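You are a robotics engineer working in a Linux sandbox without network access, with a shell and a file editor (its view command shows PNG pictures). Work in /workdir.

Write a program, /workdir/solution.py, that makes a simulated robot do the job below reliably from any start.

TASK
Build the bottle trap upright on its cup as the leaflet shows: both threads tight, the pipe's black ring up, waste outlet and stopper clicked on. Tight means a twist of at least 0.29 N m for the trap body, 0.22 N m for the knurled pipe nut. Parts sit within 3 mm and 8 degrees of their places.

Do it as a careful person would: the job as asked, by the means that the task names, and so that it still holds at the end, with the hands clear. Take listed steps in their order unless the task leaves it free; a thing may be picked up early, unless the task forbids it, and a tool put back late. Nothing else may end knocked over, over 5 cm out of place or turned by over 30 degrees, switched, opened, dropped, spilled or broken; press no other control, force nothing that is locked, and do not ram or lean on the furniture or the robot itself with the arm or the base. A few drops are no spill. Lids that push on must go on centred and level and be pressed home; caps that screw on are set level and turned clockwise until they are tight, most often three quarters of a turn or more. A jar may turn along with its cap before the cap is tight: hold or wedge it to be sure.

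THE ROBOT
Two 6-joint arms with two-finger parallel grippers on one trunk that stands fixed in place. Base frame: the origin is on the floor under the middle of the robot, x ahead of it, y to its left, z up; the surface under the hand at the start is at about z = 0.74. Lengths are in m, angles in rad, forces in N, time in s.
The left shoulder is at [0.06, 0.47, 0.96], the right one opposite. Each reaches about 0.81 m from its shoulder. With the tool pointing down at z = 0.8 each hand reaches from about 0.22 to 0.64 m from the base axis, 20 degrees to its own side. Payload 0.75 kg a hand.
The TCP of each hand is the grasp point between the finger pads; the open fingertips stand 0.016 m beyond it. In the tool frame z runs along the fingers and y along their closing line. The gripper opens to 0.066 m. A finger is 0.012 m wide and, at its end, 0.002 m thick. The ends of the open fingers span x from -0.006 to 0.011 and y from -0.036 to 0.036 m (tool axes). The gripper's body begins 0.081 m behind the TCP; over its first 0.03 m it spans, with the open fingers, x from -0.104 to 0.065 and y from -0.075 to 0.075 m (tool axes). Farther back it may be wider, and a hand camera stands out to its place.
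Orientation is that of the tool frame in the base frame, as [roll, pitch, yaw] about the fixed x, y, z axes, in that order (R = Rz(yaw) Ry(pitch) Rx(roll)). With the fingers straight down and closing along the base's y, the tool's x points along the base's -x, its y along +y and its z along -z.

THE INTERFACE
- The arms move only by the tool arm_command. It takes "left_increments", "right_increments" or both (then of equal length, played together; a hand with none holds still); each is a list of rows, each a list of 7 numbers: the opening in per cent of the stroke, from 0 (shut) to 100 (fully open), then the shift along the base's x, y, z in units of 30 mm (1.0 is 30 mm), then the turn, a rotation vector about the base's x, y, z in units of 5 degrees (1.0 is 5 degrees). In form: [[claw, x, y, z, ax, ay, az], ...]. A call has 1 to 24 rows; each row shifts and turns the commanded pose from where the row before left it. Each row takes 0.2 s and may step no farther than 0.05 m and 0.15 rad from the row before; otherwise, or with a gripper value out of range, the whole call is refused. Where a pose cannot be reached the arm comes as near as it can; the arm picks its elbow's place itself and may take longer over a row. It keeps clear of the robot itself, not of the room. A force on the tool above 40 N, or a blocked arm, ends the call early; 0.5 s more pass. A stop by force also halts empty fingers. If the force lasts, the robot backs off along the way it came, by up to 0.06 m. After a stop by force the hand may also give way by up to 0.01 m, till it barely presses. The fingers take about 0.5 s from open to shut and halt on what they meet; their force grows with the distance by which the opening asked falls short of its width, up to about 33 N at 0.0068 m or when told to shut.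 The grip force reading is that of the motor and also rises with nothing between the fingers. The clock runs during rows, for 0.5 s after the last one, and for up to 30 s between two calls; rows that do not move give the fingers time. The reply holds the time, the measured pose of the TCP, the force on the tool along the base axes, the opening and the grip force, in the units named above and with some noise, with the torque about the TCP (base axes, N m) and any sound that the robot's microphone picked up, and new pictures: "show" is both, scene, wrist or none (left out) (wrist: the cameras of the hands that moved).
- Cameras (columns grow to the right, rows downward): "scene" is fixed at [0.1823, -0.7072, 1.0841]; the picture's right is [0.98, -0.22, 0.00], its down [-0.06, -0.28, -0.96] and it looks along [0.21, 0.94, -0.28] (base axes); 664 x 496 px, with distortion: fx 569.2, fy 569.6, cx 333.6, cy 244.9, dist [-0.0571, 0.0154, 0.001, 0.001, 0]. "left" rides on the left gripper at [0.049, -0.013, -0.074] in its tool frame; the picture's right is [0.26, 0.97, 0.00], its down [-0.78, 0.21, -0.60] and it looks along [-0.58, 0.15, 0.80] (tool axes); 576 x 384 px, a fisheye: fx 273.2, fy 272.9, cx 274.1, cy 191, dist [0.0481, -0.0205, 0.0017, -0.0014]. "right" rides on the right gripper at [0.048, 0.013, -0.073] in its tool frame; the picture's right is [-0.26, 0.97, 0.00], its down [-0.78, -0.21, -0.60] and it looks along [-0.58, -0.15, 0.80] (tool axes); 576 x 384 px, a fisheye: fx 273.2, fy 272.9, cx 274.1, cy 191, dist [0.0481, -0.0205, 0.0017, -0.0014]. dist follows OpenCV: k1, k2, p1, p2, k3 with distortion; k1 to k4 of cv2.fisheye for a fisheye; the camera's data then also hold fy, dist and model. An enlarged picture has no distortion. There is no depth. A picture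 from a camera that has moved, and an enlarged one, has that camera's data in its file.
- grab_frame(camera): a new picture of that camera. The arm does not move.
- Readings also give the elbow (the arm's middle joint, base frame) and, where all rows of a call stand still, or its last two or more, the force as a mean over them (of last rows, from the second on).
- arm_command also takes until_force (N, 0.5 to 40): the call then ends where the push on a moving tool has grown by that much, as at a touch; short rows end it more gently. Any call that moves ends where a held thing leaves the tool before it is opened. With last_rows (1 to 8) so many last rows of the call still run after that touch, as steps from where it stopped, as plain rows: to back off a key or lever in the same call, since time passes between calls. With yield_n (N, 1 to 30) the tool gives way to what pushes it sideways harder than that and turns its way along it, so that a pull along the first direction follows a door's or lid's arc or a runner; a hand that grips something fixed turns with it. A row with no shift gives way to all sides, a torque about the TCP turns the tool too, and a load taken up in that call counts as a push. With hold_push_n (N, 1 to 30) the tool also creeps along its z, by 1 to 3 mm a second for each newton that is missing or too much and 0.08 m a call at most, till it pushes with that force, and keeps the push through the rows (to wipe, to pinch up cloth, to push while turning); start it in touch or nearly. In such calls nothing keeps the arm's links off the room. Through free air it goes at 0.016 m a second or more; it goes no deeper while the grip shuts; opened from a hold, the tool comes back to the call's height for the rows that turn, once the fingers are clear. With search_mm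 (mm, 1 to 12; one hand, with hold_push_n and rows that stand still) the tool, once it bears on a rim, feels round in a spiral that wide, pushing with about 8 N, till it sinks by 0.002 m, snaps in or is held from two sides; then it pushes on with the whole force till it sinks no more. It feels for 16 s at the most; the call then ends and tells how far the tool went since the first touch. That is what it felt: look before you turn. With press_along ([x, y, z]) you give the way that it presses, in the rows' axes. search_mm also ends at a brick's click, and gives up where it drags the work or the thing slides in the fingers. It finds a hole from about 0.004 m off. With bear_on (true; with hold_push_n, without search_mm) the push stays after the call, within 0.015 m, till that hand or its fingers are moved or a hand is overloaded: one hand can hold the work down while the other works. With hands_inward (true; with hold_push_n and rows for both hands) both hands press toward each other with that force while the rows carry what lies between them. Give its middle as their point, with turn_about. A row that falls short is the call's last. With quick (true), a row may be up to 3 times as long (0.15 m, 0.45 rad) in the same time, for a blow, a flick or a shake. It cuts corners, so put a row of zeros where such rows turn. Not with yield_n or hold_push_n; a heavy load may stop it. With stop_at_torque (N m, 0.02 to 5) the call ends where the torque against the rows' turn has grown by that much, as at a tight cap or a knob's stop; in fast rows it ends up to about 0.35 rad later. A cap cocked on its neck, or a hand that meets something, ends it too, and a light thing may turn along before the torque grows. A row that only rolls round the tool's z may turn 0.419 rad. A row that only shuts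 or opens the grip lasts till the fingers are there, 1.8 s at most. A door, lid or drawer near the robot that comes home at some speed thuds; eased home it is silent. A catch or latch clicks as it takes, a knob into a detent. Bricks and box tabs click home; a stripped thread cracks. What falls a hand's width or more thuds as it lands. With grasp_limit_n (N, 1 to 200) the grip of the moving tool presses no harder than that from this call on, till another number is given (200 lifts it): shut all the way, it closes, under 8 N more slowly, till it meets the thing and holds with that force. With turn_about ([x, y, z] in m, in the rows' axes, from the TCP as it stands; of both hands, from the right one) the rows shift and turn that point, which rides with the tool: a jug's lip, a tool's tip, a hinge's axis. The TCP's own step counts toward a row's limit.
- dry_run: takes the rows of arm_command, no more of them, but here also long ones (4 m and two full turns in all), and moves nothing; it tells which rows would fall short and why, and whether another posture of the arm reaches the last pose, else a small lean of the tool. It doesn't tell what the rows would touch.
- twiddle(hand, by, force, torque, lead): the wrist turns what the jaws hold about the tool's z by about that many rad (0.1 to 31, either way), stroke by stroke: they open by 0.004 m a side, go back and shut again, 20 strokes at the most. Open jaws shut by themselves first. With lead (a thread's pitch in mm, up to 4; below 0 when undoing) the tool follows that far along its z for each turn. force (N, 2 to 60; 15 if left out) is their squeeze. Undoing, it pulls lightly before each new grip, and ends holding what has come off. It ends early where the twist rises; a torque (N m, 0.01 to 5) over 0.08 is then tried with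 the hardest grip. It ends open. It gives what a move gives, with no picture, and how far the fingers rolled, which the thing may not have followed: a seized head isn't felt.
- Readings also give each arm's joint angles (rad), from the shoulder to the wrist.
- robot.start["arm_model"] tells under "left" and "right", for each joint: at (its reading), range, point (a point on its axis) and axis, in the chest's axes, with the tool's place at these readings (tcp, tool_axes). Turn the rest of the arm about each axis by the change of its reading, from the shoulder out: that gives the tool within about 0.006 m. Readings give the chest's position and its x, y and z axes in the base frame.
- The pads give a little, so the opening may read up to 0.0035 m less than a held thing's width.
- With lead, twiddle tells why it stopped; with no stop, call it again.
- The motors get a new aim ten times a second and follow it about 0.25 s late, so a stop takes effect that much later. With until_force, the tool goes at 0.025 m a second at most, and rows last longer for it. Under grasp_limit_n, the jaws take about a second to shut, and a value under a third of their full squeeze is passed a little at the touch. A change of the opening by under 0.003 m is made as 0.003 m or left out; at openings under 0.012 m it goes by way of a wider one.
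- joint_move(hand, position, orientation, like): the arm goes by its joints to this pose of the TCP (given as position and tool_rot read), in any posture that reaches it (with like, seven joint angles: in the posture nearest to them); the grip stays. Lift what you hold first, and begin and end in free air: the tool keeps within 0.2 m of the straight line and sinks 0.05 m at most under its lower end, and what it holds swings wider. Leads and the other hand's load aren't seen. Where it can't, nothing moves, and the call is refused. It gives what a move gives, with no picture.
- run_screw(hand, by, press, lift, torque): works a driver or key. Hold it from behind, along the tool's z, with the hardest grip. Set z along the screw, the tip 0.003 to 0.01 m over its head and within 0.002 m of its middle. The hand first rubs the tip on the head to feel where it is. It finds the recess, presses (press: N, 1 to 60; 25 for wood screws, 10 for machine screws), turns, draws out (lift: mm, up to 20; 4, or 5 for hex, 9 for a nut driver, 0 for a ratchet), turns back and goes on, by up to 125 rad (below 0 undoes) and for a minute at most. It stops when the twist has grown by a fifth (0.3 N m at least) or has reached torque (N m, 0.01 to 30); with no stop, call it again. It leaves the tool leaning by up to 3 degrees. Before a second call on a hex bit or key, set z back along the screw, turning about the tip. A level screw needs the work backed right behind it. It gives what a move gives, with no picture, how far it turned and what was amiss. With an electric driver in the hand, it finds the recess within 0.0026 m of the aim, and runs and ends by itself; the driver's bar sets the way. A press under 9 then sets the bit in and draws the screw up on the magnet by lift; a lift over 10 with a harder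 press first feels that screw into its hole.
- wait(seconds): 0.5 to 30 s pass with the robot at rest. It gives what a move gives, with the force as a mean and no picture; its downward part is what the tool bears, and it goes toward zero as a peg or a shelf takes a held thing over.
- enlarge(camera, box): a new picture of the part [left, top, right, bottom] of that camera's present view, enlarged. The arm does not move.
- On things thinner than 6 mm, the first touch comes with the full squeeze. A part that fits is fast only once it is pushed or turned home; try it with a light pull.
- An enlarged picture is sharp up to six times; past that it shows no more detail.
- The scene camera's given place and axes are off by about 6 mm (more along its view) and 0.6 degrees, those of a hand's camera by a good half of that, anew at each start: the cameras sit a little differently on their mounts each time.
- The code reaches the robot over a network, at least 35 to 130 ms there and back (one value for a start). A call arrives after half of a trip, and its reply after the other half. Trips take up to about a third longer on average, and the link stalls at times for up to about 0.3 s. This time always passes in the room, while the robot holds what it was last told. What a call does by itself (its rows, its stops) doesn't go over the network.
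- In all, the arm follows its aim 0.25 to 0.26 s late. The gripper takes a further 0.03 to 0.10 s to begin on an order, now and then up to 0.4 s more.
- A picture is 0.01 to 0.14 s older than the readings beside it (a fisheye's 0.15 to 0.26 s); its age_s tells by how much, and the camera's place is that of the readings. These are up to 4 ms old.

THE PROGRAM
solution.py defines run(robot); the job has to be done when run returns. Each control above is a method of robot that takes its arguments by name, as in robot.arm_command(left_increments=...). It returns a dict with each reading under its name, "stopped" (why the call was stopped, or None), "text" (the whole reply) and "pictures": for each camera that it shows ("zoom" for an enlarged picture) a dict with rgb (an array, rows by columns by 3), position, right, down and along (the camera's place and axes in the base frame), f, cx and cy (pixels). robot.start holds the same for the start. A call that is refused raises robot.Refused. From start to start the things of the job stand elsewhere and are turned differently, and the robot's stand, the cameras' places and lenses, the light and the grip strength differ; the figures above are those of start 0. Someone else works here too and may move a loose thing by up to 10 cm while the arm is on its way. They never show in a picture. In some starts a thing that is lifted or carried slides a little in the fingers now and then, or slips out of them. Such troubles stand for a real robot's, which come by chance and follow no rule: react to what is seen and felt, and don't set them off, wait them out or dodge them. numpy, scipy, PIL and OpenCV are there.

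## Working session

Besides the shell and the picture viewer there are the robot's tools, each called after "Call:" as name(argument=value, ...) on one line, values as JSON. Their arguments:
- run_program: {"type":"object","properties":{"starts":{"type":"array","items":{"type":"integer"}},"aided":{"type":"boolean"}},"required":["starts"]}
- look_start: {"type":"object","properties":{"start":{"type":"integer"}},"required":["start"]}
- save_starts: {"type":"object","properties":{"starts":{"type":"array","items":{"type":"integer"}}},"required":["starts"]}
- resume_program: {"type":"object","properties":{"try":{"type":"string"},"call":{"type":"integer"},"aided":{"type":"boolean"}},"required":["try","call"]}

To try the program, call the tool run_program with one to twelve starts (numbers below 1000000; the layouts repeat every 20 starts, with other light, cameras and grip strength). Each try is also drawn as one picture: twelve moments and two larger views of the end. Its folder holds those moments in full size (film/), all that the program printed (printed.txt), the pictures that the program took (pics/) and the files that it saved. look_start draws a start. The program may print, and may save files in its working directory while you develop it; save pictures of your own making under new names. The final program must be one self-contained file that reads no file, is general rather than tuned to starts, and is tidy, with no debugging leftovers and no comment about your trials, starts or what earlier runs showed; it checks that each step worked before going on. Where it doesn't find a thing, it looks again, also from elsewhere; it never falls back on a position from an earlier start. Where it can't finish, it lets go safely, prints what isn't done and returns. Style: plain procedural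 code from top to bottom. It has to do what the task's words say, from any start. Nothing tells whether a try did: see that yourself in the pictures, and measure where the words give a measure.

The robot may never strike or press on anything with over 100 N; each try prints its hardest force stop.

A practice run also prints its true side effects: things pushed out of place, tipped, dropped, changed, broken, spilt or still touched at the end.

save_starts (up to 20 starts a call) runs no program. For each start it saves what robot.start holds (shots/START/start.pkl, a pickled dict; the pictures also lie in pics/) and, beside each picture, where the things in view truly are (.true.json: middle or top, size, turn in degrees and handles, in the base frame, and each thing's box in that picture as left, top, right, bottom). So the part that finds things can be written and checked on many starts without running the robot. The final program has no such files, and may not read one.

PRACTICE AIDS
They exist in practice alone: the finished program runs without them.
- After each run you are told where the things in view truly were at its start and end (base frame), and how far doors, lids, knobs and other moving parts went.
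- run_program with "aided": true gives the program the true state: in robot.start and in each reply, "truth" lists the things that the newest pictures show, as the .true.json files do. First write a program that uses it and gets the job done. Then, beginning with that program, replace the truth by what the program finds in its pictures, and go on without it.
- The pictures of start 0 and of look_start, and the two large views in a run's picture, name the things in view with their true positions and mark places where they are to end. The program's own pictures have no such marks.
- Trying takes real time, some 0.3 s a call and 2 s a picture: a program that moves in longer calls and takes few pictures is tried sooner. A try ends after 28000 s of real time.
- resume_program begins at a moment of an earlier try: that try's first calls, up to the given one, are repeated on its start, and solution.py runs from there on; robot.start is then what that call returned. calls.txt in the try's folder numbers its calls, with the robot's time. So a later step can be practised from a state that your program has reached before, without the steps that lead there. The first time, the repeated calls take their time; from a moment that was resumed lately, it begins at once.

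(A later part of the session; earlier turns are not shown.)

```bash
cd /workdir; ls; ls dev; wc -l dev/p*.py
```

```text
__pycache__
dev
pics
runs
shots
solution.py
start0
view
a1.py
a10.py
a11.py
a2.py
a3.py
a4.py
a5.py
a6.py
a7.py
a8.py
a9.py
b1.py
b2.py
b3.py
b4.py
b5.py
b6.py
b7.py
c1.py
c2.py
d0.py
d1.py
d2.py
d3.py
d4.py
dbg.py
drift.py
ds.py
e1.py
e10.py
e11.py
e12.py
e13.py
e14.py
e15.py
e16.py
e17.py
e18.py
e19.py
e2.py
e20.py
e21.py
e22.py
e23.py
e24.py
e25.py
e26.py
e27.py
e3.py
e4.py
e5.py
e6.py
e7.py
e8.py
e9.py
ed.py
explib.py
fallen.pkl
fit0.py
fits004.pkl
fits005.pkl
kin.py
last.sh
lib.py
m1.py
metric.pkl
mk.sh
mot.py
old
p1_geo.py
p2_shapes.py
p3_vis.py
p4_mot.py
p5_see.py
p6_job.py
param_shapes.py
refit.py
s1.py
shapes.py
sheet.py
showall.py
showfits.py
sim.py
standing.pkl
sumdrop.py
summ.py
sym.pkl
tr.sh
v030
v032
v038
v041
vis.py
vis_old.py
x1.py
x10.py
x11.py
x12.py
x13.py
x14.py
x15.py
x16.py
x17.py
x18.py
x19.py
x2.py
x20.py
x21.py
x21_0.pkl
x21_1.pkl
x21d_0.pkl
x21d_1.pkl
x22.py
x23.py
x24.py
x25.py
x26.py
x27.py
x28.py
x29.py
x3.py
x30.py
x30_0.pkl
x30_1.pkl
x31.py
x32.py
x33.py
x34.py
x4.py
x5.py
x6.py
x7.py
x8.py
x9.py
yaws.py
   30 dev/p1_geo.py
   94 dev/p2_shapes.py
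  374 dev/p3_vis.py
  384 dev/p4_mot.py
  228 dev/p5_see.py
  810 dev/p6_job.py
   15 dev/param_shapes.py
 1935 total
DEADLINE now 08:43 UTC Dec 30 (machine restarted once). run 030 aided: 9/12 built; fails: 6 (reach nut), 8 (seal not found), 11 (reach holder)
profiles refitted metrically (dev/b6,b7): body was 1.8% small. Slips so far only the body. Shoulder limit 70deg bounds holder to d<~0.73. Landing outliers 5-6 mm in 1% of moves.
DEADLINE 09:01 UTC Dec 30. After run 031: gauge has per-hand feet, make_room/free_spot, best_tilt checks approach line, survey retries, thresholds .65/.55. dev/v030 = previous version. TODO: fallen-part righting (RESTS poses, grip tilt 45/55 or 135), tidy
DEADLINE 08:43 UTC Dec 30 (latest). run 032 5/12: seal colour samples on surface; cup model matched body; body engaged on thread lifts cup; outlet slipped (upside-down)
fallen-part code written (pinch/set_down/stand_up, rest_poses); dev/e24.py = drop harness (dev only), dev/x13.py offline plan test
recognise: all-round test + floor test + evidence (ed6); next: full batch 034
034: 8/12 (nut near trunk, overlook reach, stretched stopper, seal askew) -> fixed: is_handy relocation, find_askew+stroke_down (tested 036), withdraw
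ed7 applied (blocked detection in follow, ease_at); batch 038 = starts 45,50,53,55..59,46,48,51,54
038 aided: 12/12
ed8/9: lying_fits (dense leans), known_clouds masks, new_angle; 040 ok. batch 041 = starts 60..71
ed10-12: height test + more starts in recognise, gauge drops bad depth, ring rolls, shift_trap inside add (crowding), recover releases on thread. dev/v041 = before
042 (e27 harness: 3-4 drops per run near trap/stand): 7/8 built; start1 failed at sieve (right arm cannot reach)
```

```bash
cd /workdir; cat dev/p6_job.py
```

```text
def set_up(robot):
    for store in (state, things, missing, fallen, attempts):
        store.clear()
    state.update(robot=robot, reading=robot.start)
    for hand in HANDS:
        set_up_arm(hand)
    for hand in HANDS:
        anchor(hand)
        calibrate_mount(hand)


def holder_points(site):
    return site + UP * HOLD_HEIGHT + (bare_hand(WIDE) - HOLD_POINT) @ leaning("right", site, HOLD_TILT).T


def in_holders_way(site, room):
    """The loose parts that leave less than this room to the hand that holds the cup at a site."""
    points = holder_points(site)
    return {name for name, thing in things.items() if name != "cup" and clearance(points, [thing]) < min(room, clearance(points, []))}


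def table_grid(xs, ys):
    return np.stack(np.meshgrid(xs, ys, TABLE), -1).reshape(-1, 3)


def beyond_trays(places):
    """How far some places lie outside the left and the right tray."""
    beyond = np.array([np.abs((places - middle) @ axes.T) - TRAY_HALF for middle, axes in state["trays"]])
    return np.linalg.norm(np.maximum(beyond, 0), axis=2) + np.minimum(beyond.max(2), 0)


def floor_room(points):
    """How far some points keep from the rims of the trays and from the stands of the rings."""
    stands = [standing(name, state["homes"][name] - UP * EXTENTS[name][1]) for name in RINGS]
    return min(clearance(points, stands), np.hypot(beyond_trays(points), np.maximum(points[:, 2] - TRAY_RIM, 0)).min())


def between_arms(sites, slack=0.0):
    """Whether both hands can work on the trap at some places."""
    return (sites[..., 0] > 0.315 - slack) & (reach("right", sites) < 0.735 + slack) & (reach("left", sites) < 0.56 + slack)


def choose_site(name):
    """The place on the bare table that both arms reach best, with room for the hand that is to hold the cup and for taking the next part."""
    here, parts = things["cup"]["base"], things["cup"]["parts"]
    sites = table_grid(here[0] + 0.004 * np.arange(-75, 50), here[1] + 0.004 * np.arange(-90, 75))
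    way = np.linalg.norm((sites - here)[:, :2], axis=1)
    front = max(0.32, 0.03 + min(middle[0] - np.abs(axes[:, 0]) @ TRAY_HALF for middle, axes in state["trays"]))
    crowded = not is_handy(name) and best_pinch(name) is None
    free = (beyond_trays(sites).min(0) > 0.04) & (sites[:, 0] > front) & (reach("left", sites) < 0.56 if crowded else between_arms(sites))
    for key, thing in things.items():
        free &= (key == "cup") | (np.linalg.norm(sites - middle_of(thing), axis=1) > 0.08)
    free |= (way < 0.001) & between_arms(sites, 0.008) & (name != "seal")
    if not free.any():
        raise LookupError("there is no free place that both hands reach")
    cost = np.maximum(reach("right", sites) - 0.13, reach("left", sites)) + 0.1 * way - (way < 0.001) * (0.012 if name in ("seal", "pipe") else 0.06)
    cost += 4 * crowded * np.maximum(0.14 - np.linalg.norm(sites - middle_of(things[name]), axis=1), 0)
    gone = set(things if "nut" in parts else ("pipe", "nut") if "body" in parts else ())
    return min(zip(sites[free], cost[free]), key=lambda pair: pair[1] + 0.06 * len(in_holders_way(pair[0], 0.012) - gone))[0]


def free_spots(name, hand):
    """Places where a hand can set a part down out of the way and in reach of the part's own hand, the best first:
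    where it stood at first, between the trays, and on or beside the right one."""
    spots = table_grid(np.arange(0.3, 0.52, 0.015), np.arange(-0.3, 0.4, 0.015))
    outside, ((left, _), (right, _)) = beyond_trays(spots), state["trays"]
    spots[outside[1] < 0, 2] = TRAY_FLOOR
    between = (right[1] < spots[:, 1]) & (spots[:, 1] < left[1])
    free = (outside[1] < -0.04) | ((outside.min(0) > 0.04) & (between | (outside[1] < 0.07)))
    others, hands = [thing for key, thing in things.items() if key != name], {hand, GRIPS[name]["hand"]}
    holder = holder_points(things["cup"]["base"]) if "cup" in things and name != "cup" else np.ones((1, 3))

    def merit(spot):
        rooms = [clearance(holder, [standing(name, spot)]), *(np.linalg.norm(spot - thing["base"]) - 0.06 for thing in others)]
        rooms += [clearance(spot + UP * 0.02 + (HAND_BODY @ leaning(owner, spot, 0.8).T), others) for owner in hands]
        beyond = max(reach(owner, spot) - REACH[owner] + 0.065 for owner in hands)
        return min(*rooms, 0.03) - max(beyond, 0) - 0.02 * abs(reach(hand, spot) - 0.42) + spot[2] - TABLE

    spots = sorted([state["homes"][name], *spots[free]], key=merit, reverse=True)
    return sorted(spots[:60], key=lambda spot: ease_at(name, spot) < 0.7) + spots[60:]


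def watch(hand, height):
    """Take an open hand to its post beside the trap, from where it sees this height from the side."""
    foot = things["cup"]["base"]
    post = foot + UP * max(height + 0.025, 0.11) - outward(hand, foot) * (0.13 if hand == "left" else 0.18)
    points = bare_hand(WIDE) @ leaning(hand, post, 0.55).T
    while clearance(post + points, things.values()) < 0.02 and post[2] < TABLE + 0.26:
        post = post + UP * 0.02
    arms[hand]["opening"] = WIDE
    if np.linalg.norm(pose(hand)[0] - post) > 0.03 or reading(hand, "finger_gap") < WIDE - 0.005:
        travel(hand, TCP, upright(0.55), post)


def find_trap(hand, height):
    """See the trap from a hand's post, and search for it if it is not where it was."""
    watch(hand, height)
    if see(hand, "cup", 0.015, 0.004) is None:
        find_again(hand, things["cup"])
        if not is_upright(things["cup"]):
            raise LookupError("the trap has been knocked over")
        watch(hand, height)
        see(hand, "cup")


def gauge(part, trap, feet, span, trust):
    """Where a part's foot lies from the trap's foot, and the part as the first hand sees it; feet holds where each hand that is to look last saw the trap's foot."""
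    eyes = list(feet)
    offset = part["base"] - feet[eyes[0]]
    level = np.clip(height_of(trap), offset[2], offset[2] + height_of(part))
    weight, depth = np.diag([trust, trust, 0.002]), max(0.004, 0.66 * span)
    total, views, first = weight @ offset, 0, None
    for hand in eyes:
        view, lower = look_at(hand, feet[hand] + UP * level, 0.05), {**trap, "base": feet[hand]}
        upper = fit(view, {**part, "base": feet[hand] + offset}, [lower], span, depth, 0.04)
        lower = fit(view, lower, [upper], span, depth, 0.012)
        if upper["match"] < 0.47 or ("pipe" not in part["parts"] and not colour_fits(view, upper, [lower])):
            continue
        if hand == eyes[0]:
            first = upper
        if lower["match"] > 0.45 and lower["count"] > (200 if len(eyes) > 1 else 100) and abs(lower["base"][2] - trap["base"][2]) < 0.0045:
            feet[hand] = lower["base"] + (upper["base"] - lower["base"]) @ lower["axis"] * (lower["axis"] - UP)
            ray = unit(upper["base"] - view["at"])
            across_ray = (np.eye(3) - 0.95 * np.outer(ray, ray)) * min(1, upper["match"] / 0.7, lower["match"] / 0.7) ** 4
            weight, total, views = weight + across_ray, total + across_ray @ (upper["base"] - feet[hand]), views + 1
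            offset = np.linalg.solve(weight, total)
    return (offset if views else None), first


def grip_of(name):
    """How a thing is held; the trap is taken by the last part that has been screwed on, or else over its seal."""
    parts = things[name]["parts"]
    for top in ("nut", "body"):
        if name == "cup" and top in parts:
            return {**GRIPS["body"], "height": parts[top] + THREADS[top]["height"], "gap": THREADS[top]["gap"]}
    return {**GRIPS[name], "height": GRIPS[name]["height"] + 0.003 * (len(parts) > 1)}


def tilt_merits(name, base):
    """How well, up to 1, each tilt of the right hand leaves it room on its way to a part that stands here and lets it reach over the trap."""
    grip, merits = GRIPS[name], {}
    at = base + UP * grip["height"]
    over = things["cup"]["base"] + UP * (height_of(things["cup"]) + 0.02 + grip["height"])
    others = [thing for key, thing in things.items() if key != name]
    for tilt in np.radians([45, 50, 40, 35, 30, 25, 20]):
        tool = leaning("right", at, tilt)
        tcp = at - tool @ grip["point"]
        room = min(tcp[2] + (HAND_BODY @ tool[2]).min() - TRAY_RIM, approach_room(tcp, tool, others))
        elbow = solve("right", np.r_[joints("right")[:5], 0], np.array(grip["point"]), upright(tilt), over)[2]
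        merits[tilt] = min(room / 0.012, (elbow - 0.2) / 0.55, 1)
    return merits


def roll_merits(name, base):
    """How well, up to 1, each roll of the left hand leaves it room on its way down to a ring that lies here."""
    grip, merits = GRIPS[name], {}
    others = [thing for key, thing in things.items() if key != name]
    on_stand = np.linalg.norm(base - state["homes"][name]) < 0.012
    for roll in np.radians(sorted(range(-160, 161, 20), key=abs)):
        tool = leaning("left", base, 0.0) @ turn(UP * roll)
        tcp = base + UP * grip["height"] - tool @ grip["point"]
        floor = 1 if on_stand else 0.3 + floor_room(tcp + bare_hand(grip["open"]) @ tool.T) / 0.02
        merits[roll] = min(approach_room(tcp, tool, others, grip["open"]) / 0.012, floor, 1)
    return merits


def angle_merits(name, base):
    """How well a part's own hand can take it at each of its angles: the tilts of the right hand, or the rolls of the left one for a ring."""
    if GRIPS[name]["hand"] == "right":
        return tilt_merits(name, base)
    return roll_merits(name, base) if name in RINGS else {0.0: 1}


def best_angle(name):
    """The angle with which a part is to be taken; one that was tried before counts less."""
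    merits = angle_merits(name, things[name]["base"])
    angle = max(merits, key=lambda angle: merits[angle] - 0.2 * attempts[name, angle])
    attempts[name, angle] += 1
    return angle


def ease_at(name, base):
    """How well, up to 1, a part's own hand can take it where it stands here."""
    hand = GRIPS[name]["hand"]
    return max(angle_merits(name, base).values()) if reach(hand, base) < REACH[hand] else -math.inf


def is_handy(name):
    """Whether a part stands upright where its own hand can take it well, or as well as can be had."""
    ease = ease_at(name, things[name]["base"]) if is_upright(things[name]) else -math.inf
    if name in RINGS or attempts[name, "set down"] > 1:
        return ease > 0.1
    return ease > 0.65 or ease > 0.2 and ease > ease_at(name, free_spots(name, GRIPS[name]["hand"])[0]) - 0.2


def holds(hand, gap):
    return abs(reading(hand, "finger_gap") - gap) < min(0.004, 0.6 * gap)


def approach(name, grip, tilt, roll):
    """Bring the open fingers round a thing, looking at it on the way; tells whether it stayed in its place."""
    hand, point, axis = grip["hand"], np.array(grip["point"]), upright(tilt)
    above = 0 if tilt else max(height_of(things[name]) - grip["height"] - 0.025, 0)
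    for back, span, stray in ((0.11, 0.03, 0.04), (0.04, 0.012, 0.012)):
        thing = things[name]
        goal = thing["base"] + thing["axis"] * grip["height"]
        arms[hand]["opening"] = WIDE if back > 0.1 or tilt else grip["open"]
        travel(hand, point, axis, goal - leaning(hand, goal, tilt)[:, 2] * (back + above), roll)
        off = see(hand, name, span)
        if off is None:
            find_again(hand, thing)
        if off is None or off > stray:
            return False
    thing = things[name]
    goal = thing["base"] + thing["axis"] * grip["height"] + UP * (thing["axis"][:2] @ pose(hand)[1][:2] @ point)
    move(hand, point, axis, goal, speed=0.01)
    settle(hand, point, axis, goal)
    return True


def hold(hand, name, grip):
    """Note that a hand has gripped a thing, and see how it sits in the fingers."""
    thing = things.pop(name)
    thing.pop("seen", None)
    arms[hand].update(held={**in_tool(hand, thing), "gripped": True}, grip=grip, origin=thing["base"])
    check_hold(hand, 0.005)


def take(name):
    """Pick a thing up in the grip in which it is put on."""
    for _ in range(6):
        stand_up(name)
        grip, angle = grip_of(name), best_angle(name)
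        hand, tilt, roll = ("right", angle, 0.0) if grip["hand"] == "right" else ("left", 0.0, angle)
        if not approach(name, grip, tilt, roll):
            continue
        set_grip(hand, 0.0)
        if holds(hand, grip["gap"]):
            break
        set_grip(hand, grip["open"])
        retreat(hand, 0.05)
    else:
        raise LookupError(f"the {name} could not be gripped")
    hold(hand, name, grip)
    move(hand, arms[hand]["held"]["base"], upright(tilt), arms[hand]["origin"] + UP * 0.025, speed=0.015)
    check_hold(hand, 0.008)


def check_hold(hand, span):
    """Make sure that a thing is still in the fingers, and see where it is in them."""
    if not holds(hand, arms[hand]["grip"]["gap"]):
        raise RuntimeError(f"the {hand} hand has lost what it held")
    guess = in_room(hand, arms[hand]["held"])
    found = fit(look(hand, guess, span), guess, (), span, 0.004)
    if found["match"] > 0.5:
        arms[hand]["held"] = in_tool(hand, found)


def carry(hand, foot, speed=None, learn=True):
    """Bring the foot of what a hand holds to a place, upright."""
    held = arms[hand]["held"]
    if speed is None:
        travel(hand, held["base"], held["axis"], foot)
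    else:
        move(hand, held["base"], held["axis"], foot, speed=speed, learn=learn)


def release(hand):
    set_grip(hand, arms[hand]["grip"]["open"])
    thing, arms[hand]["held"] = in_room(hand, arms[hand]["held"]), None
    return {key: thing[key] for key in ("parts", "base", "axis")}


def put_down(hand, foot):
    """Stand what a hand holds on the table or a tray."""
    carry(hand, foot + UP * 0.025)
    check_hold(hand, 0.008)
    carry(hand, foot + UP * 0.005, 0.01)
    carry(hand, foot - UP * 0.0015, 0.004, False)
    thing = release(hand)
    things[name_of(thing)] = {"parts": thing["parts"], "base": np.r_[thing["base"][:2], foot[2]], "axis": UP}
    retreat(hand, max(0.05, height_of(thing) - arms[hand]["grip"]["height"] + 0.01))


def approach_room(at, tool, obstacles, gap=WIDE):
    """How far an open hand keeps from some things on its way along its fingers to a pose."""
    points = at + bare_hand(gap) @ tool.T
    return min(clearance(points - tool[:, 2] * back, obstacles) for back in np.linspace(0, 0.11, 8))


def hover(hand, at, tool):
    """The posture from which a hand can go along its fingers to a pose, and lift from there; None if there is none."""
    q = posture(hand, TCP, at - tool[:, 2] * 0.08, tool)
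    if q is None or any(posture(hand, TCP, at + UP * rise, tool, q) is None for rise in (-0.01, 0.025, 0.12)):
        return None
    return q


def setting_pitch(held):
    """The pitch of a hand at which a thing held this way is most nearly upright on the table while the hand stays off it."""
    def merit(pitch):
        tool = pitched(heading(0), pitch)
        floor = lowest(placed(held, TCP, tool))
        room = min((HAND_BODY @ tool[2]).min() - 0.016, (FINGER @ tool[2]).min() - 0.002) - floor
< truncated lines 307-474 >
...< 0.015


def set_on(name):
    """Centre a held part over the trap by both cameras, lower it on and let it go."""
    hand, at, trap = GRIPS[name]["hand"], FITS_AT[name], things["cup"]
    feet, span, low = dict.fromkeys((hand, other(hand)), trap["base"]), 0.012, False
    state["snapped"] = False
    away = (in_room(hand, arms[hand]["held"])["base"] - trap["base"]) * [1, 1, 0]
    if name == "body" and np.linalg.norm(away) > 0.13:
        carry(hand, trap["base"] + unit(away) * 0.1 + UP * 0.03)
    carry(hand, trap["base"] + UP * (height_of(trap) + 0.02))
    for _ in range(12):
        if not holds(hand, GRIPS[name]["gap"]):
            raise RuntimeError(f"the {hand} hand has lost the {name}")
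        felt = in_room(hand, arms[hand]["held"])["base"] - feet[hand]
        offset, seen = gauge(in_room(hand, arms[hand]["held"]), trap, feet, span, 0.02)
        if offset is None and not low:
            raise RuntimeError(f"the {name} is not seen over the trap")
        if low and at["release"] and offset is not None:
            offset[2] = felt[2]
        elif seen:
            arms[hand]["held"] = in_tool(hand, seen)
        held, miss, span = arms[hand]["held"], math.inf if offset is None else math.hypot(*offset[:2]), 0.005
        feet[hand] = in_room(hand, held)["base"] - (felt if offset is None else offset)
        if at["release"]:
            deep = max(at["release"], at["mouth"] - 0.0055)
            if low and (miss < 0.003 or name == "body") and felt[2] < (deep + at["mouth"]) / 2:
                break
        else:
            deep = at["mouth"] + 0.002 - (TIPS - held["base"]) @ held["axis"]
            if low and miss < 0.0015 and -0.0014 < offset[2] - deep < 0.002:
                break
        low = miss < (0.0015 if at["release"] else 0.002) and offset[2] < at["mouth"] + 0.008 and not (low and at["release"])
        goal = feet[hand] + UP * (deep if low else at["mouth"] + 0.005)
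        if low and at["release"]:
            path = plan(hand, joints(hand), held["base"], held["axis"], feet[hand] + UP * (at["mouth"] + 0.002), speed=0.004)
            follow(hand, path + plan(hand, path[-1], held["base"], held["axis"], goal, speed=0.003), False)
        else:
            carry(hand, goal, 0.004 if low else 0.008)
            settle(hand, held["base"], held["axis"], goal, 0.0011, 0.0012 if low else 0.002, 3)
    else:
        raise RuntimeError(f"the {name} would not go on")
    if at["release"] and deep > at["release"]:
        carry(hand, feet[hand] + UP * at["release"], 0.007, False)
    release(hand)
    trap["parts"] = {**trap["parts"], name: at["rest"]}
    retreat(hand, 0.05)


def trap_without(*names):
    trap = things["cup"]
    return {"parts": {name: height for name, height in trap["parts"].items() if name not in names}, "base": trap["base"], "axis": trap["axis"]}


def inspect(name, eyes, height, span):
    """The offset of a part on the trap from the trap's foot; None if it is not seen near this height."""
    trap = trap_without(name, "washer") if name == "nut" else trap_without(name)
    return gauge(standing(name, trap["base"] + UP * height), trap, dict.fromkeys(eyes, trap["base"]), span, 0.1)[0]


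def find_askew(hand, name):
    """A part that hangs askew on the trap, as a hand's camera sees it; None if it is not there."""
    trap, at = trap_without(name), FITS_AT[name]
    view = look_at(hand, trap["base"] + UP * at["mouth"], 0.055)
    trap = fit(view, trap, (), 0.006, 0.004, 0.012)
    heights = np.arange(at["mouth"], max(at["rest"], at["mouth"] - 0.035), -0.008)
    axes = [unit(UP + lean * heading(angle)) for lean in (0.22, 0.45) for angle in np.arange(16) * math.pi / 8]
    fits = [fit(view, {**standing(name, trap["base"] + UP * height), "axis": axis}, [trap], 0.008, 0.004, 0.15) for height in heights for axis in axes]
    good = [found for found in fits if found["match"] > 0.7 and found["count"] > 120 and colour_fits(view, found, [trap])]
    return max(good, key=lambda found: found["match"], default=None)


def stroke_down(name):
    """Push a ring that has caught on its way down to its seat, with a fingertip on either side."""
    at, (radius, height) = FITS_AT[name], EXTENTS[name]
    arms["left"]["opening"] = 2 * radius - 0.0045
    foot = over_trap(TIP_MIDDLE, at["mouth"] + 0.025, 0.0)
    move("left", TIP_MIDDLE, upright(0), foot + UP * (at["mouth"] + 0.008), speed=0.008)
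    settle("left", TIP_MIDDLE, upright(0), foot + UP * (at["mouth"] + 0.008), 0.0008)
    move("left", TIP_MIDDLE, upright(0), foot + UP * (at["rest"] + height + 0.003), speed=0.003, learn=False)
    set_grip("left", WIDE)
    retreat("left", 0.06)


def seated(name):
    """Whether a part that was let go has come to rest in its place; if not, it is helped down or found again."""
    hand, at = GRIPS[name]["hand"], FITS_AT[name]
    watch(hand, at["mouth"])
    for height in np.linspace(at["rest"], at["mouth"], 2 + int((at["mouth"] - at["rest"]) / 0.022)):
        offset = inspect(name, (hand, other(hand)), height, 0.012)
        if offset is not None:
            break
    if offset is not None and offset[2] < at["rest"] + at["slack"] and math.hypot(*offset[:2]) < 0.005:
        if name in THREADS:
            things["cup"]["parts"][name] = offset[2]
        see(hand, "cup", 0.01, 0.0)
        return True
    foot = things["cup"]["base"]
    seen = find_askew(hand, name) or (None if offset is None else standing(name, foot + offset))
    if seen and not at["release"] and seen["base"][2] - foot[2] < at["mouth"] - 0.002:
        stroke_down(name)
        return False
    things["cup"] = trap_without(name)
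    fallen.add(name)
    if seen:
        things[name] = seen
    else:
        find_again(hand, standing(name, foot))
    return False


def add(name):
    """Put a part on the trap."""
    hand = GRIPS[name]["hand"]
    if name in things:
        achieve(shift_trap, name)
        take(name)
    find_trap(other(hand), FITS_AT[name]["mouth"])
    if arms[hand]["held"]:
        if not between_arms(things["cup"]["base"], 0.015):
            put_down(hand, free_spots(name, hand)[0])
            return False
        set_on(name)
    return seated(name)


def over_trap(point, height, roll):
    """Bring the left fingertips over the trap's axis at this height; gives the foot of that axis as their camera sees it."""
    trap = things["cup"]
    travel("left", point, upright(0), trap["base"] + UP * height, roll)
    level = min(height, height_of(trap)) - 0.01
    found = fit(look_at("left", trap["base"] + UP * level, 0.05), trap, (), 0.007, 0.004, 0.02)
    if found["match"] < 0.42:
        raise RuntimeError("the trap is not seen under the hand")
    return np.r_[(found["base"] + found["axis"] * level)[:2], found["base"][2]]


def grip_top(name, roll):
    """Take the body by its neck, or the nut, from above; gives the joint angles at which the left hand is upright there."""
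    foot = things["cup"]["parts"][name]
    goal = over_trap(TIPS, foot + EXTENTS[name][1] + 0.008, roll) + UP * (foot + THREADS[name]["height"])
    move("left", TIPS, upright(0), goal, speed=0.008)
    settle("left", TIPS, upright(0), goal, 0.001)
    set_grip("left", 0.0)
    if not holds("left", THREADS[name]["gap"]):
        raise RuntimeError(f"the {name} is not between the fingers")
    return solve("left", joints("left"), TIPS, upright(0), pose("left", None, TIPS)[0])


def leave_top():
    things["cup"] = {"parts": things["cup"]["parts"], "base": np.r_[pose("left", None, TIPS)[0][:2], TABLE], "axis": UP}
    set_grip("left", WIDE)
    retreat("left", 0.02)


def twist(name, angle, force):
    """Turn a part clockwise while pressing the trap on the table, whose friction keeps the cup still until the thread is snug."""
    command = pushing("left", grip_top(name, -STROKE / 2), force)
    count = int(angle / 0.13) + 1
    play("left", [rolled("left", command, angle * np.clip(step / count, 0, 1)) for step in range(-1, count + 4)])
    leave_top()


def thread_left(name):
    """How far a part has still to sink on its thread."""
    parts = things["cup"]["parts"]
    watch("right", FITS_AT[name]["home"])
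    offset = inspect(name, ("right",), parts[name], 0.007)
    if offset is None:
        raise RuntimeError(f"the {name} is not seen on the trap")
    parts[name] = offset[2]
    return offset[2] - FITS_AT[name]["home"]


def run_down(name):
    """Turn a part until it sinks no farther on its thread."""
    left = thread_left(name)
    for _ in range(9):
        twist(name, STROKE, 14 if name == "body" else 12)
        before, left = left, thread_left(name)
        if left < 0.0018 and before - left < 0.5 * PITCH * STROKE / (2 * math.pi):
            return
    raise RuntimeError(f"the {name} does not run down its thread")


def aim_spout():
    """Spin the snug trap until its spout, seen from above, points away from the hand that is to hold the cup."""
    for _ in range(4):
        trap = things["cup"]
        travel("left", TCP, upright(0), trap["base"] + UP * 0.27)
        view = look("left", trap, 0.0)
        spout, away = find_spout(view, fit(view, trap, (), 0.008, 0.004, 0.012)), outward("right", trap["base"])
        angle = (math.atan2(np.cross(away, spout)[2], away @ spout) - 0.3) % (2 * math.pi)
        if angle < 1.0 or angle > 2 * math.pi - 0.9:
            return
        twist("nut" if "nut" in trap["parts"] else "body", angle, 7)
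    raise RuntimeError("the spout could not be turned away")


def make_room():
    """Move the parts aside that stand where the hand is to hold the cup."""
    if arms["right"]["held"]:
        put_down("right", arms["right"]["origin"])
    for name in in_holders_way(things["cup"]["base"], 0.003):
        take(name)
        put_down(GRIPS[name]["hand"], free_spots(name, GRIPS[name]["hand"])[0])
        attempts.clear()


def hold_cup():
    axis = upright(HOLD_TILT)
    for back in (0.13, 0.055):
        goal = things["cup"]["base"] + UP * HOLD_HEIGHT
        travel("right", HOLD_POINT, axis, goal - leaning("right", goal, HOLD_TILT)[:, 2] * back)
        if see("right", "cup", 0.01, 0.004) is None:
            raise RuntimeError("the trap is not seen")
    goal = things["cup"]["base"] + UP * HOLD_HEIGHT
    move("right", HOLD_POINT, axis, goal, speed=0.01)
    settle("right", HOLD_POINT, axis, goal, 0.0015, 0.002)
    set_grip("right", 0.0)
    if not holds("right", 2 * PROFILES["cup"][2, 0]):
        raise RuntimeError("the cup is not between the fingers")


def free_roll(name):
    """The roll of the left wrist from which it can turn a little way without meeting the hand that holds the cup."""
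    goal = things["cup"]["base"] + UP * (things["cup"]["parts"][name] + THREADS[name]["height"])
    rolls = np.arange(-2.9, 2.95, 0.1)
    q = solve("left", np.r_[joints("left")[:5], 0], TIPS, upright(0), goal)
    gaps = path_clearance("left", [rolled("left", np.r_[q[:5], -arms["left"]["offset"][5]], roll) for roll in rolls])[:, 1]
    return rolls[np.argmax([gaps[k:k + 7].min() for k in range(len(rolls) - 7)])]


def tighten(name):
    """Hold the cup and twist a snug part home; gives the greatest twist that the wrist read."""
    goal = THREADS[name]["twist"] + 0.12
    hold_cup()
    roll, peak = free_roll(name), 0.0
    for _ in range(3):
        command, angle, torque = pushing("left", grip_top(name, roll), 4), 0.0, 0.0
        while angle < 0.6 and torque < goal:
            angle += np.clip((goal + 0.03 - torque) / 4, 0.012, 0.07)
            play("left", [rolled("left", command, angle)] * 4)
            torque = abs(reading("left", "moment")[2])
            peak = max(peak, torque)
        play("left", [command_for("left", joints("left"))] * 2)
        leave_top()
        if peak >= goal:
            break
    retreat("left", 0.08)
    set_grip("right", WIDE)
    retreat("right", 0.09)
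    return peak


def screw(name):
    """Screw the body or the nut tight."""
    make_room()
    find_trap("right", FITS_AT[name]["home"])
    run_down(name)
    aim_spout()
    if tighten(name) < THREADS[name]["twist"] + 0.06:
        return False
    things["cup"]["parts"][name] = FITS_AT[name]["home"]
    return True


def press(name):
    """Press a part straight down with the left fingertips until it clicks."""
    point, at = TIP_MIDDLE, FITS_AT[name]
    top = at["rest"] + EXTENTS[name][1]
    if not state["snapped"]:
        find_trap("right", at["mouth"])
        arms["left"]["opening"] = CLICKS[name]
        goal = over_trap(point, top + 0.025, 0.0) + UP * top
        move("left", point, upright(0), goal + UP * 0.004, speed=0.01)
        settle("left", point, upright(0), goal + UP * 0.004, 0.001, 0.002)
        move("left", point, upright(0), goal, speed=0.004, learn=False)
        q = solve("left", joints("left"), point, upright(0), np.r_[goal[:2], pose("left", None, point)[0][2]])
        for force in range(4, 49, 4):
            play("left", [pushing("left", q, force)] * 4)
            if state["snapped"]:
                break
        retreat("left", 0.04)
    if state["snapped"]:
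        things["cup"]["parts"][name] = at["home"]
    return state["snapped"]


def achieve(action, *arguments):
    """Try a step until it is seen to have worked, getting the hands clear after a mishap."""
    mishap = None
    for _ in range(8):
        try:
            if mishap:
                recover()
            mishap = None
            if action(*arguments):
                return
        except (RuntimeError, ValueError, state["robot"].Refused) as trouble:
            mishap = trouble
    raise LookupError(mishap or "it did not work")


def clear_hands():
    """Put back what a hand still holds, and take both hands away."""
    for hand in HANDS:
        try:
            if arms[hand]["held"]:
                put_down(hand, arms[hand]["origin"])
            elif reading(hand, "grasp_force") > 5:
                set_grip(hand, WIDE)
                retreat(hand, 0.06)
            park(hand)
        except (RuntimeError, LookupError, state["robot"].Refused) as trouble:
            print(f"The {hand} hand is not clear: {trouble}.")


def run(robot):
    set_up(robot)
    steps = [
        ("find the parts", survey), ("put on the seal", add, "seal"), ("put on the body", add, "body"), ("screw the body tight", screw, "body"),
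        ("put in the pipe", add, "pipe"), ("put on the washer", add, "washer"), ("put on the nut", add, "nut"), ("screw the nut tight", screw, "nut"),
        ("put on the outlet", add, "outlet"), ("click the outlet home", press, "outlet"), ("put in the sieve", add, "sieve"),
        ("put on the stopper", add, "stopper"), ("click the stopper home", press, "stopper"),
    ]
    while steps:
        try:
            achieve(*steps[0][1:])
        except LookupError as trouble:
            print(f"Stopped because {trouble}. Not done: {', '.join(step[0] for step in steps)}.")
            break
        steps.pop(0)
    else:
        print("The bottle trap is built.")
    clear_hands()
```

```bash
cd /workdir; sed -n 300,478p dev/p6_job.py
```

```text
def setting_pitch(held):
    """The pitch of a hand at which a thing held this way is most nearly upright on the table while the hand stays off it."""
    def merit(pitch):
        tool = pitched(heading(0), pitch)
        floor = lowest(placed(held, TCP, tool))
        room = min((HAND_BODY @ tool[2]).min() - 0.016, (FINGER @ tool[2]).min() - 0.002) - floor
        return held["axis"] @ tool[2] + 100 * min(room, 0)

    return max(np.radians(np.arange(-70, 71)), key=merit)


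def pinch_place(thing, height, tool):
    """Where the fingers go to pinch a thing at this height of its axis without touching the table."""
    place = thing["base"] + height * thing["axis"]
    return place + UP * max(lowest(thing) + 0.0025 - place[2] - ((FINGER - PINCH_POINT) @ tool[2]).min(), 0)


def best_pinch(name):
    """The hand, grip, tool axes and posture with which a part, as it lies, can be reached and turned most nearly upright; None if there are none."""
    thing, ways = things[name], []
    if name in RINGS or len(thing["parts"]) > 3:
        return None
    others = [neighbour for key, neighbour in things.items() if key != name]
    azimuths = math.atan2(thing["axis"][1], thing["axis"][0]) + np.radians(np.arange(0, 360, 30))
    for azimuth, pitch in itertools.product(azimuths, np.radians(np.arange(-50, 56, 5))):
        tool = pitched(heading(azimuth), pitch)
        side, part = ("foot", name) if tool[:, 2] @ thing["axis"] > 0 else ("top", "body" if "body" in thing["parts"] else name)
        for rank, (way_in, height, width) in enumerate(PINCHES[part]):
            if way_in != side or abs(tool[:, 1] @ thing["axis"]) > 0.13:
                continue
            grip = {"height": thing["parts"][part] + height, "gap": width - 0.0015, "open": min(WIDE, 2 * EXTENTS[part][0] + 0.016)}
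            at = pinch_place(thing, grip["height"], tool) - tool @ PINCH_POINT
            room = min(at[2] + (HAND_BODY @ tool[2]).min() - TRAY_RIM, approach_room(at, tool, others, grip["open"]))
            held = placed(thing, -tool.T @ at, tool.T)
            tilt = math.acos(min(held["axis"] @ upright(setting_pitch(held)), 1))
            for hand in (hand for hand in HANDS if room > 0.002 and not arms[hand]["held"]):
                floor = floor_room(at + bare_hand(grip["open"]) @ tool.T)
                key = name, hand, rank, pitch
                ease = heading(azimuth) @ outward(hand, at) + 3 * (hand == GRIPS[name]["hand"]) - abs(pitch) - rank // 2 - 3 * attempts[key]
                ways.append((min(room, 0.015) * 15 + min(floor, 0.006) * 30 - tilt + 0.04 * ease, hand, grip, tool, at, key))
    for _, hand, grip, tool, at, key in sorted(ways, key=lambda way: -way[0]):
        q = hover(hand, at, tool)
        if q is not None:
            return hand, {**grip, "key": key}, tool, q
    return None


def pinch(name):
    """Pick a part up however it lies; gives the hand that holds it, or None if that is to be tried anew."""
    way = best_pinch(name)
    if way is None:
        raise RuntimeError(f"the {name} lies where no hand can take it")
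    hand, grip, tool, q = way
    attempts[grip["key"]] += 1
    park(other(hand))
    arms[hand]["opening"] = WIDE
    swing(hand, q)
    for back, span in ((0.035, 0.025), (0.0, 0.012)):
        thing = things[name]
        off = see(hand, name, span)
        if off is None or off > span:
            find_again(hand, thing)
            return None
        tool = turn(np.cross(thing["axis"], things[name]["axis"])) @ tool
        goal = pinch_place(things[name], grip["height"], tool) - tool[:, 2] * back
        arms[hand]["opening"] = grip["open"]
        glide(hand, PINCH_POINT, goal, tool)
    for _ in range(2):
        if np.linalg.norm(pose(hand, None, PINCH_POINT)[0] - goal) > 0.0015:
            glide(hand, PINCH_POINT, goal, tool)
    set_grip(hand, 0.0)
    if not holds(hand, grip["gap"]):
        raise RuntimeError(f"the {name} is not between the fingers")
    hold(hand, name, grip)
    glide(hand, PINCH_POINT, goal + UP * 0.03, tool)
    check_hold(hand, 0.008)
    return hand


def setting_pose(hand):
    """A free spot, the tool axes with which a hand can set what it has pinched on it, and a posture above it.
    A part that cannot be stood up in this grip is laid, if it can be, so that the hand can come at it from its top."""
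    held = arms[hand]["held"]
    pitch, spots = setting_pitch(held), free_spots(name_of(held), hand)
    stands = held["axis"] @ upright(pitch) > 0.98
    for choice, room, count in ((spots[:60], 0.015, 1 if stands else 2), (spots, 0.006, 1)):
        for spot in choice:
            out = outward(hand, spot)
            tools = [pitched(turn(UP * angle) @ out, pitch) for angle in np.radians(np.arange(0, 360, 30))]
            for tool in sorted(tools, key=lambda tool: (0.2 * tool[:, 0] - tool[:, 2]) @ out if stands else abs(tool[:, 2] @ out)):
                tool = turn(np.cross(tool @ held["axis"], UP)) @ tool if stands else tool
                thing = placed(held, TCP, tool)
                at = spot - middle_of(thing) * [1, 1, 0] - UP * lowest(thing)
                visits = [(at, tool), (spot + UP * 0.02, pitched(across(UP, thing["axis"])[0], -0.7))][:count]
                if all(approach_room(*visit, things.values(), arms[hand]["grip"]["open"]) > room for visit in visits) and all(hover(hand, *visit) is not None for visit in visits):
                    return spot, tool, posture(hand, TCP, at + UP * 0.025, tool, hover(hand, at, tool))
    raise LookupError(f"there is no room to set the {name_of(held)} down")


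def set_down(hand):
    """Set a pinched part down as nearly upright as the grip allows."""
    spot, tool, q = setting_pose(hand)
    swing(hand, q)
    check_hold(hand, 0.008)
    thing = in_room(hand, arms[hand]["held"])
    tool = turn(np.cross(thing["axis"], UP)) @ pose(hand)[1] if is_upright(thing) else tool
    thing = placed(arms[hand]["held"], TCP, tool)
    at = spot - middle_of(thing) * [1, 1, 0] - UP * lowest(thing)
    glide(hand, TCP, at + UP * 0.005, tool)
    glide(hand, TCP, at - UP * 0.001, tool, False)
    thing = things[name_of(thing)] = release(hand)
    glide(hand, TCP, at - tool[:, 2] * 0.06 + UP * 0.01, tool)
    fallen.add(name_of(thing))
    attempts[name_of(thing), "set down"] += 1
    find_again(hand, thing)


def stand_up(name):
    """Get a part to stand upright where its own hand can take it."""
    for _ in range(6):
        if is_handy(name):
            return
        hand = pinch(name)
        if hand:
            set_down(hand)
    raise LookupError(f"the {name} could not be stood up")


def offset_held(hand):
    """How far the foot of what a hand holds lies from the trap's axis, and how high."""
    offset = in_room(hand, arms[hand]["held"])["base"] - {**missing, **things}["cup"]["base"]
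    return math.hypot(*offset[:2]), offset[2]


def recover():
    """After a mishap, get the hands clear and find again what is lost. A part that has reached its thread is let go there,
    and one that is lost over the trap is first looked for on it."""
    for hand, arm in arms.items():
        name = arm["held"] and name_of(arm["held"])
        aside, height = offset_held(hand) if name in FITS_AT else (math.inf, 0)
        if name and holds(hand, arm["grip"]["gap"]) and not (name in THREADS and aside < 0.006 and height < FITS_AT[name]["rest"] + 0.003):
            if "point" in arm["grip"]:
                carry(hand, in_room(hand, arm["held"])["base"] + UP * 0.02, 0.01)
            else:
                set_down(hand)
            continue
        if name:
            lost = release(hand)
            fallen.add(name)
            if aside < 0.015 and "cup" in things:
                things["cup"]["parts"] = {**things["cup"]["parts"], name: FITS_AT[name]["rest"]}
            else:
                missing[name] = lost
        else:
            set_grip(hand, WIDE)
        if pose(hand)[0][2] < TABLE + 0.25:
            withdraw(hand)
        arm["opening"] = WIDE
    for name, thing in list(missing.items()):
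        find_again(GRIPS[name]["hand"], thing)


def shift_trap(name):
    """Move the cup, with what is on it, to where both hands can work on it and the next part can be taken."""
    if not arms["left"]["held"]:
        stand_up("cup")
        state["site"] = choose_site(name)
        if np.linalg.norm(state["site"] - things["cup"]["base"]) < 0.015:
            return True
        park("right")
        take("cup")
    put_down("left", state["site"])
    find_trap("left", height_of(things["cup"]))
    return np.linalg.norm(state["site"] - things["cup"]["base"]) < 0.015


def set_on(name):
    """Centre a held part over the trap by both cameras, lower it on and let it go."""
```

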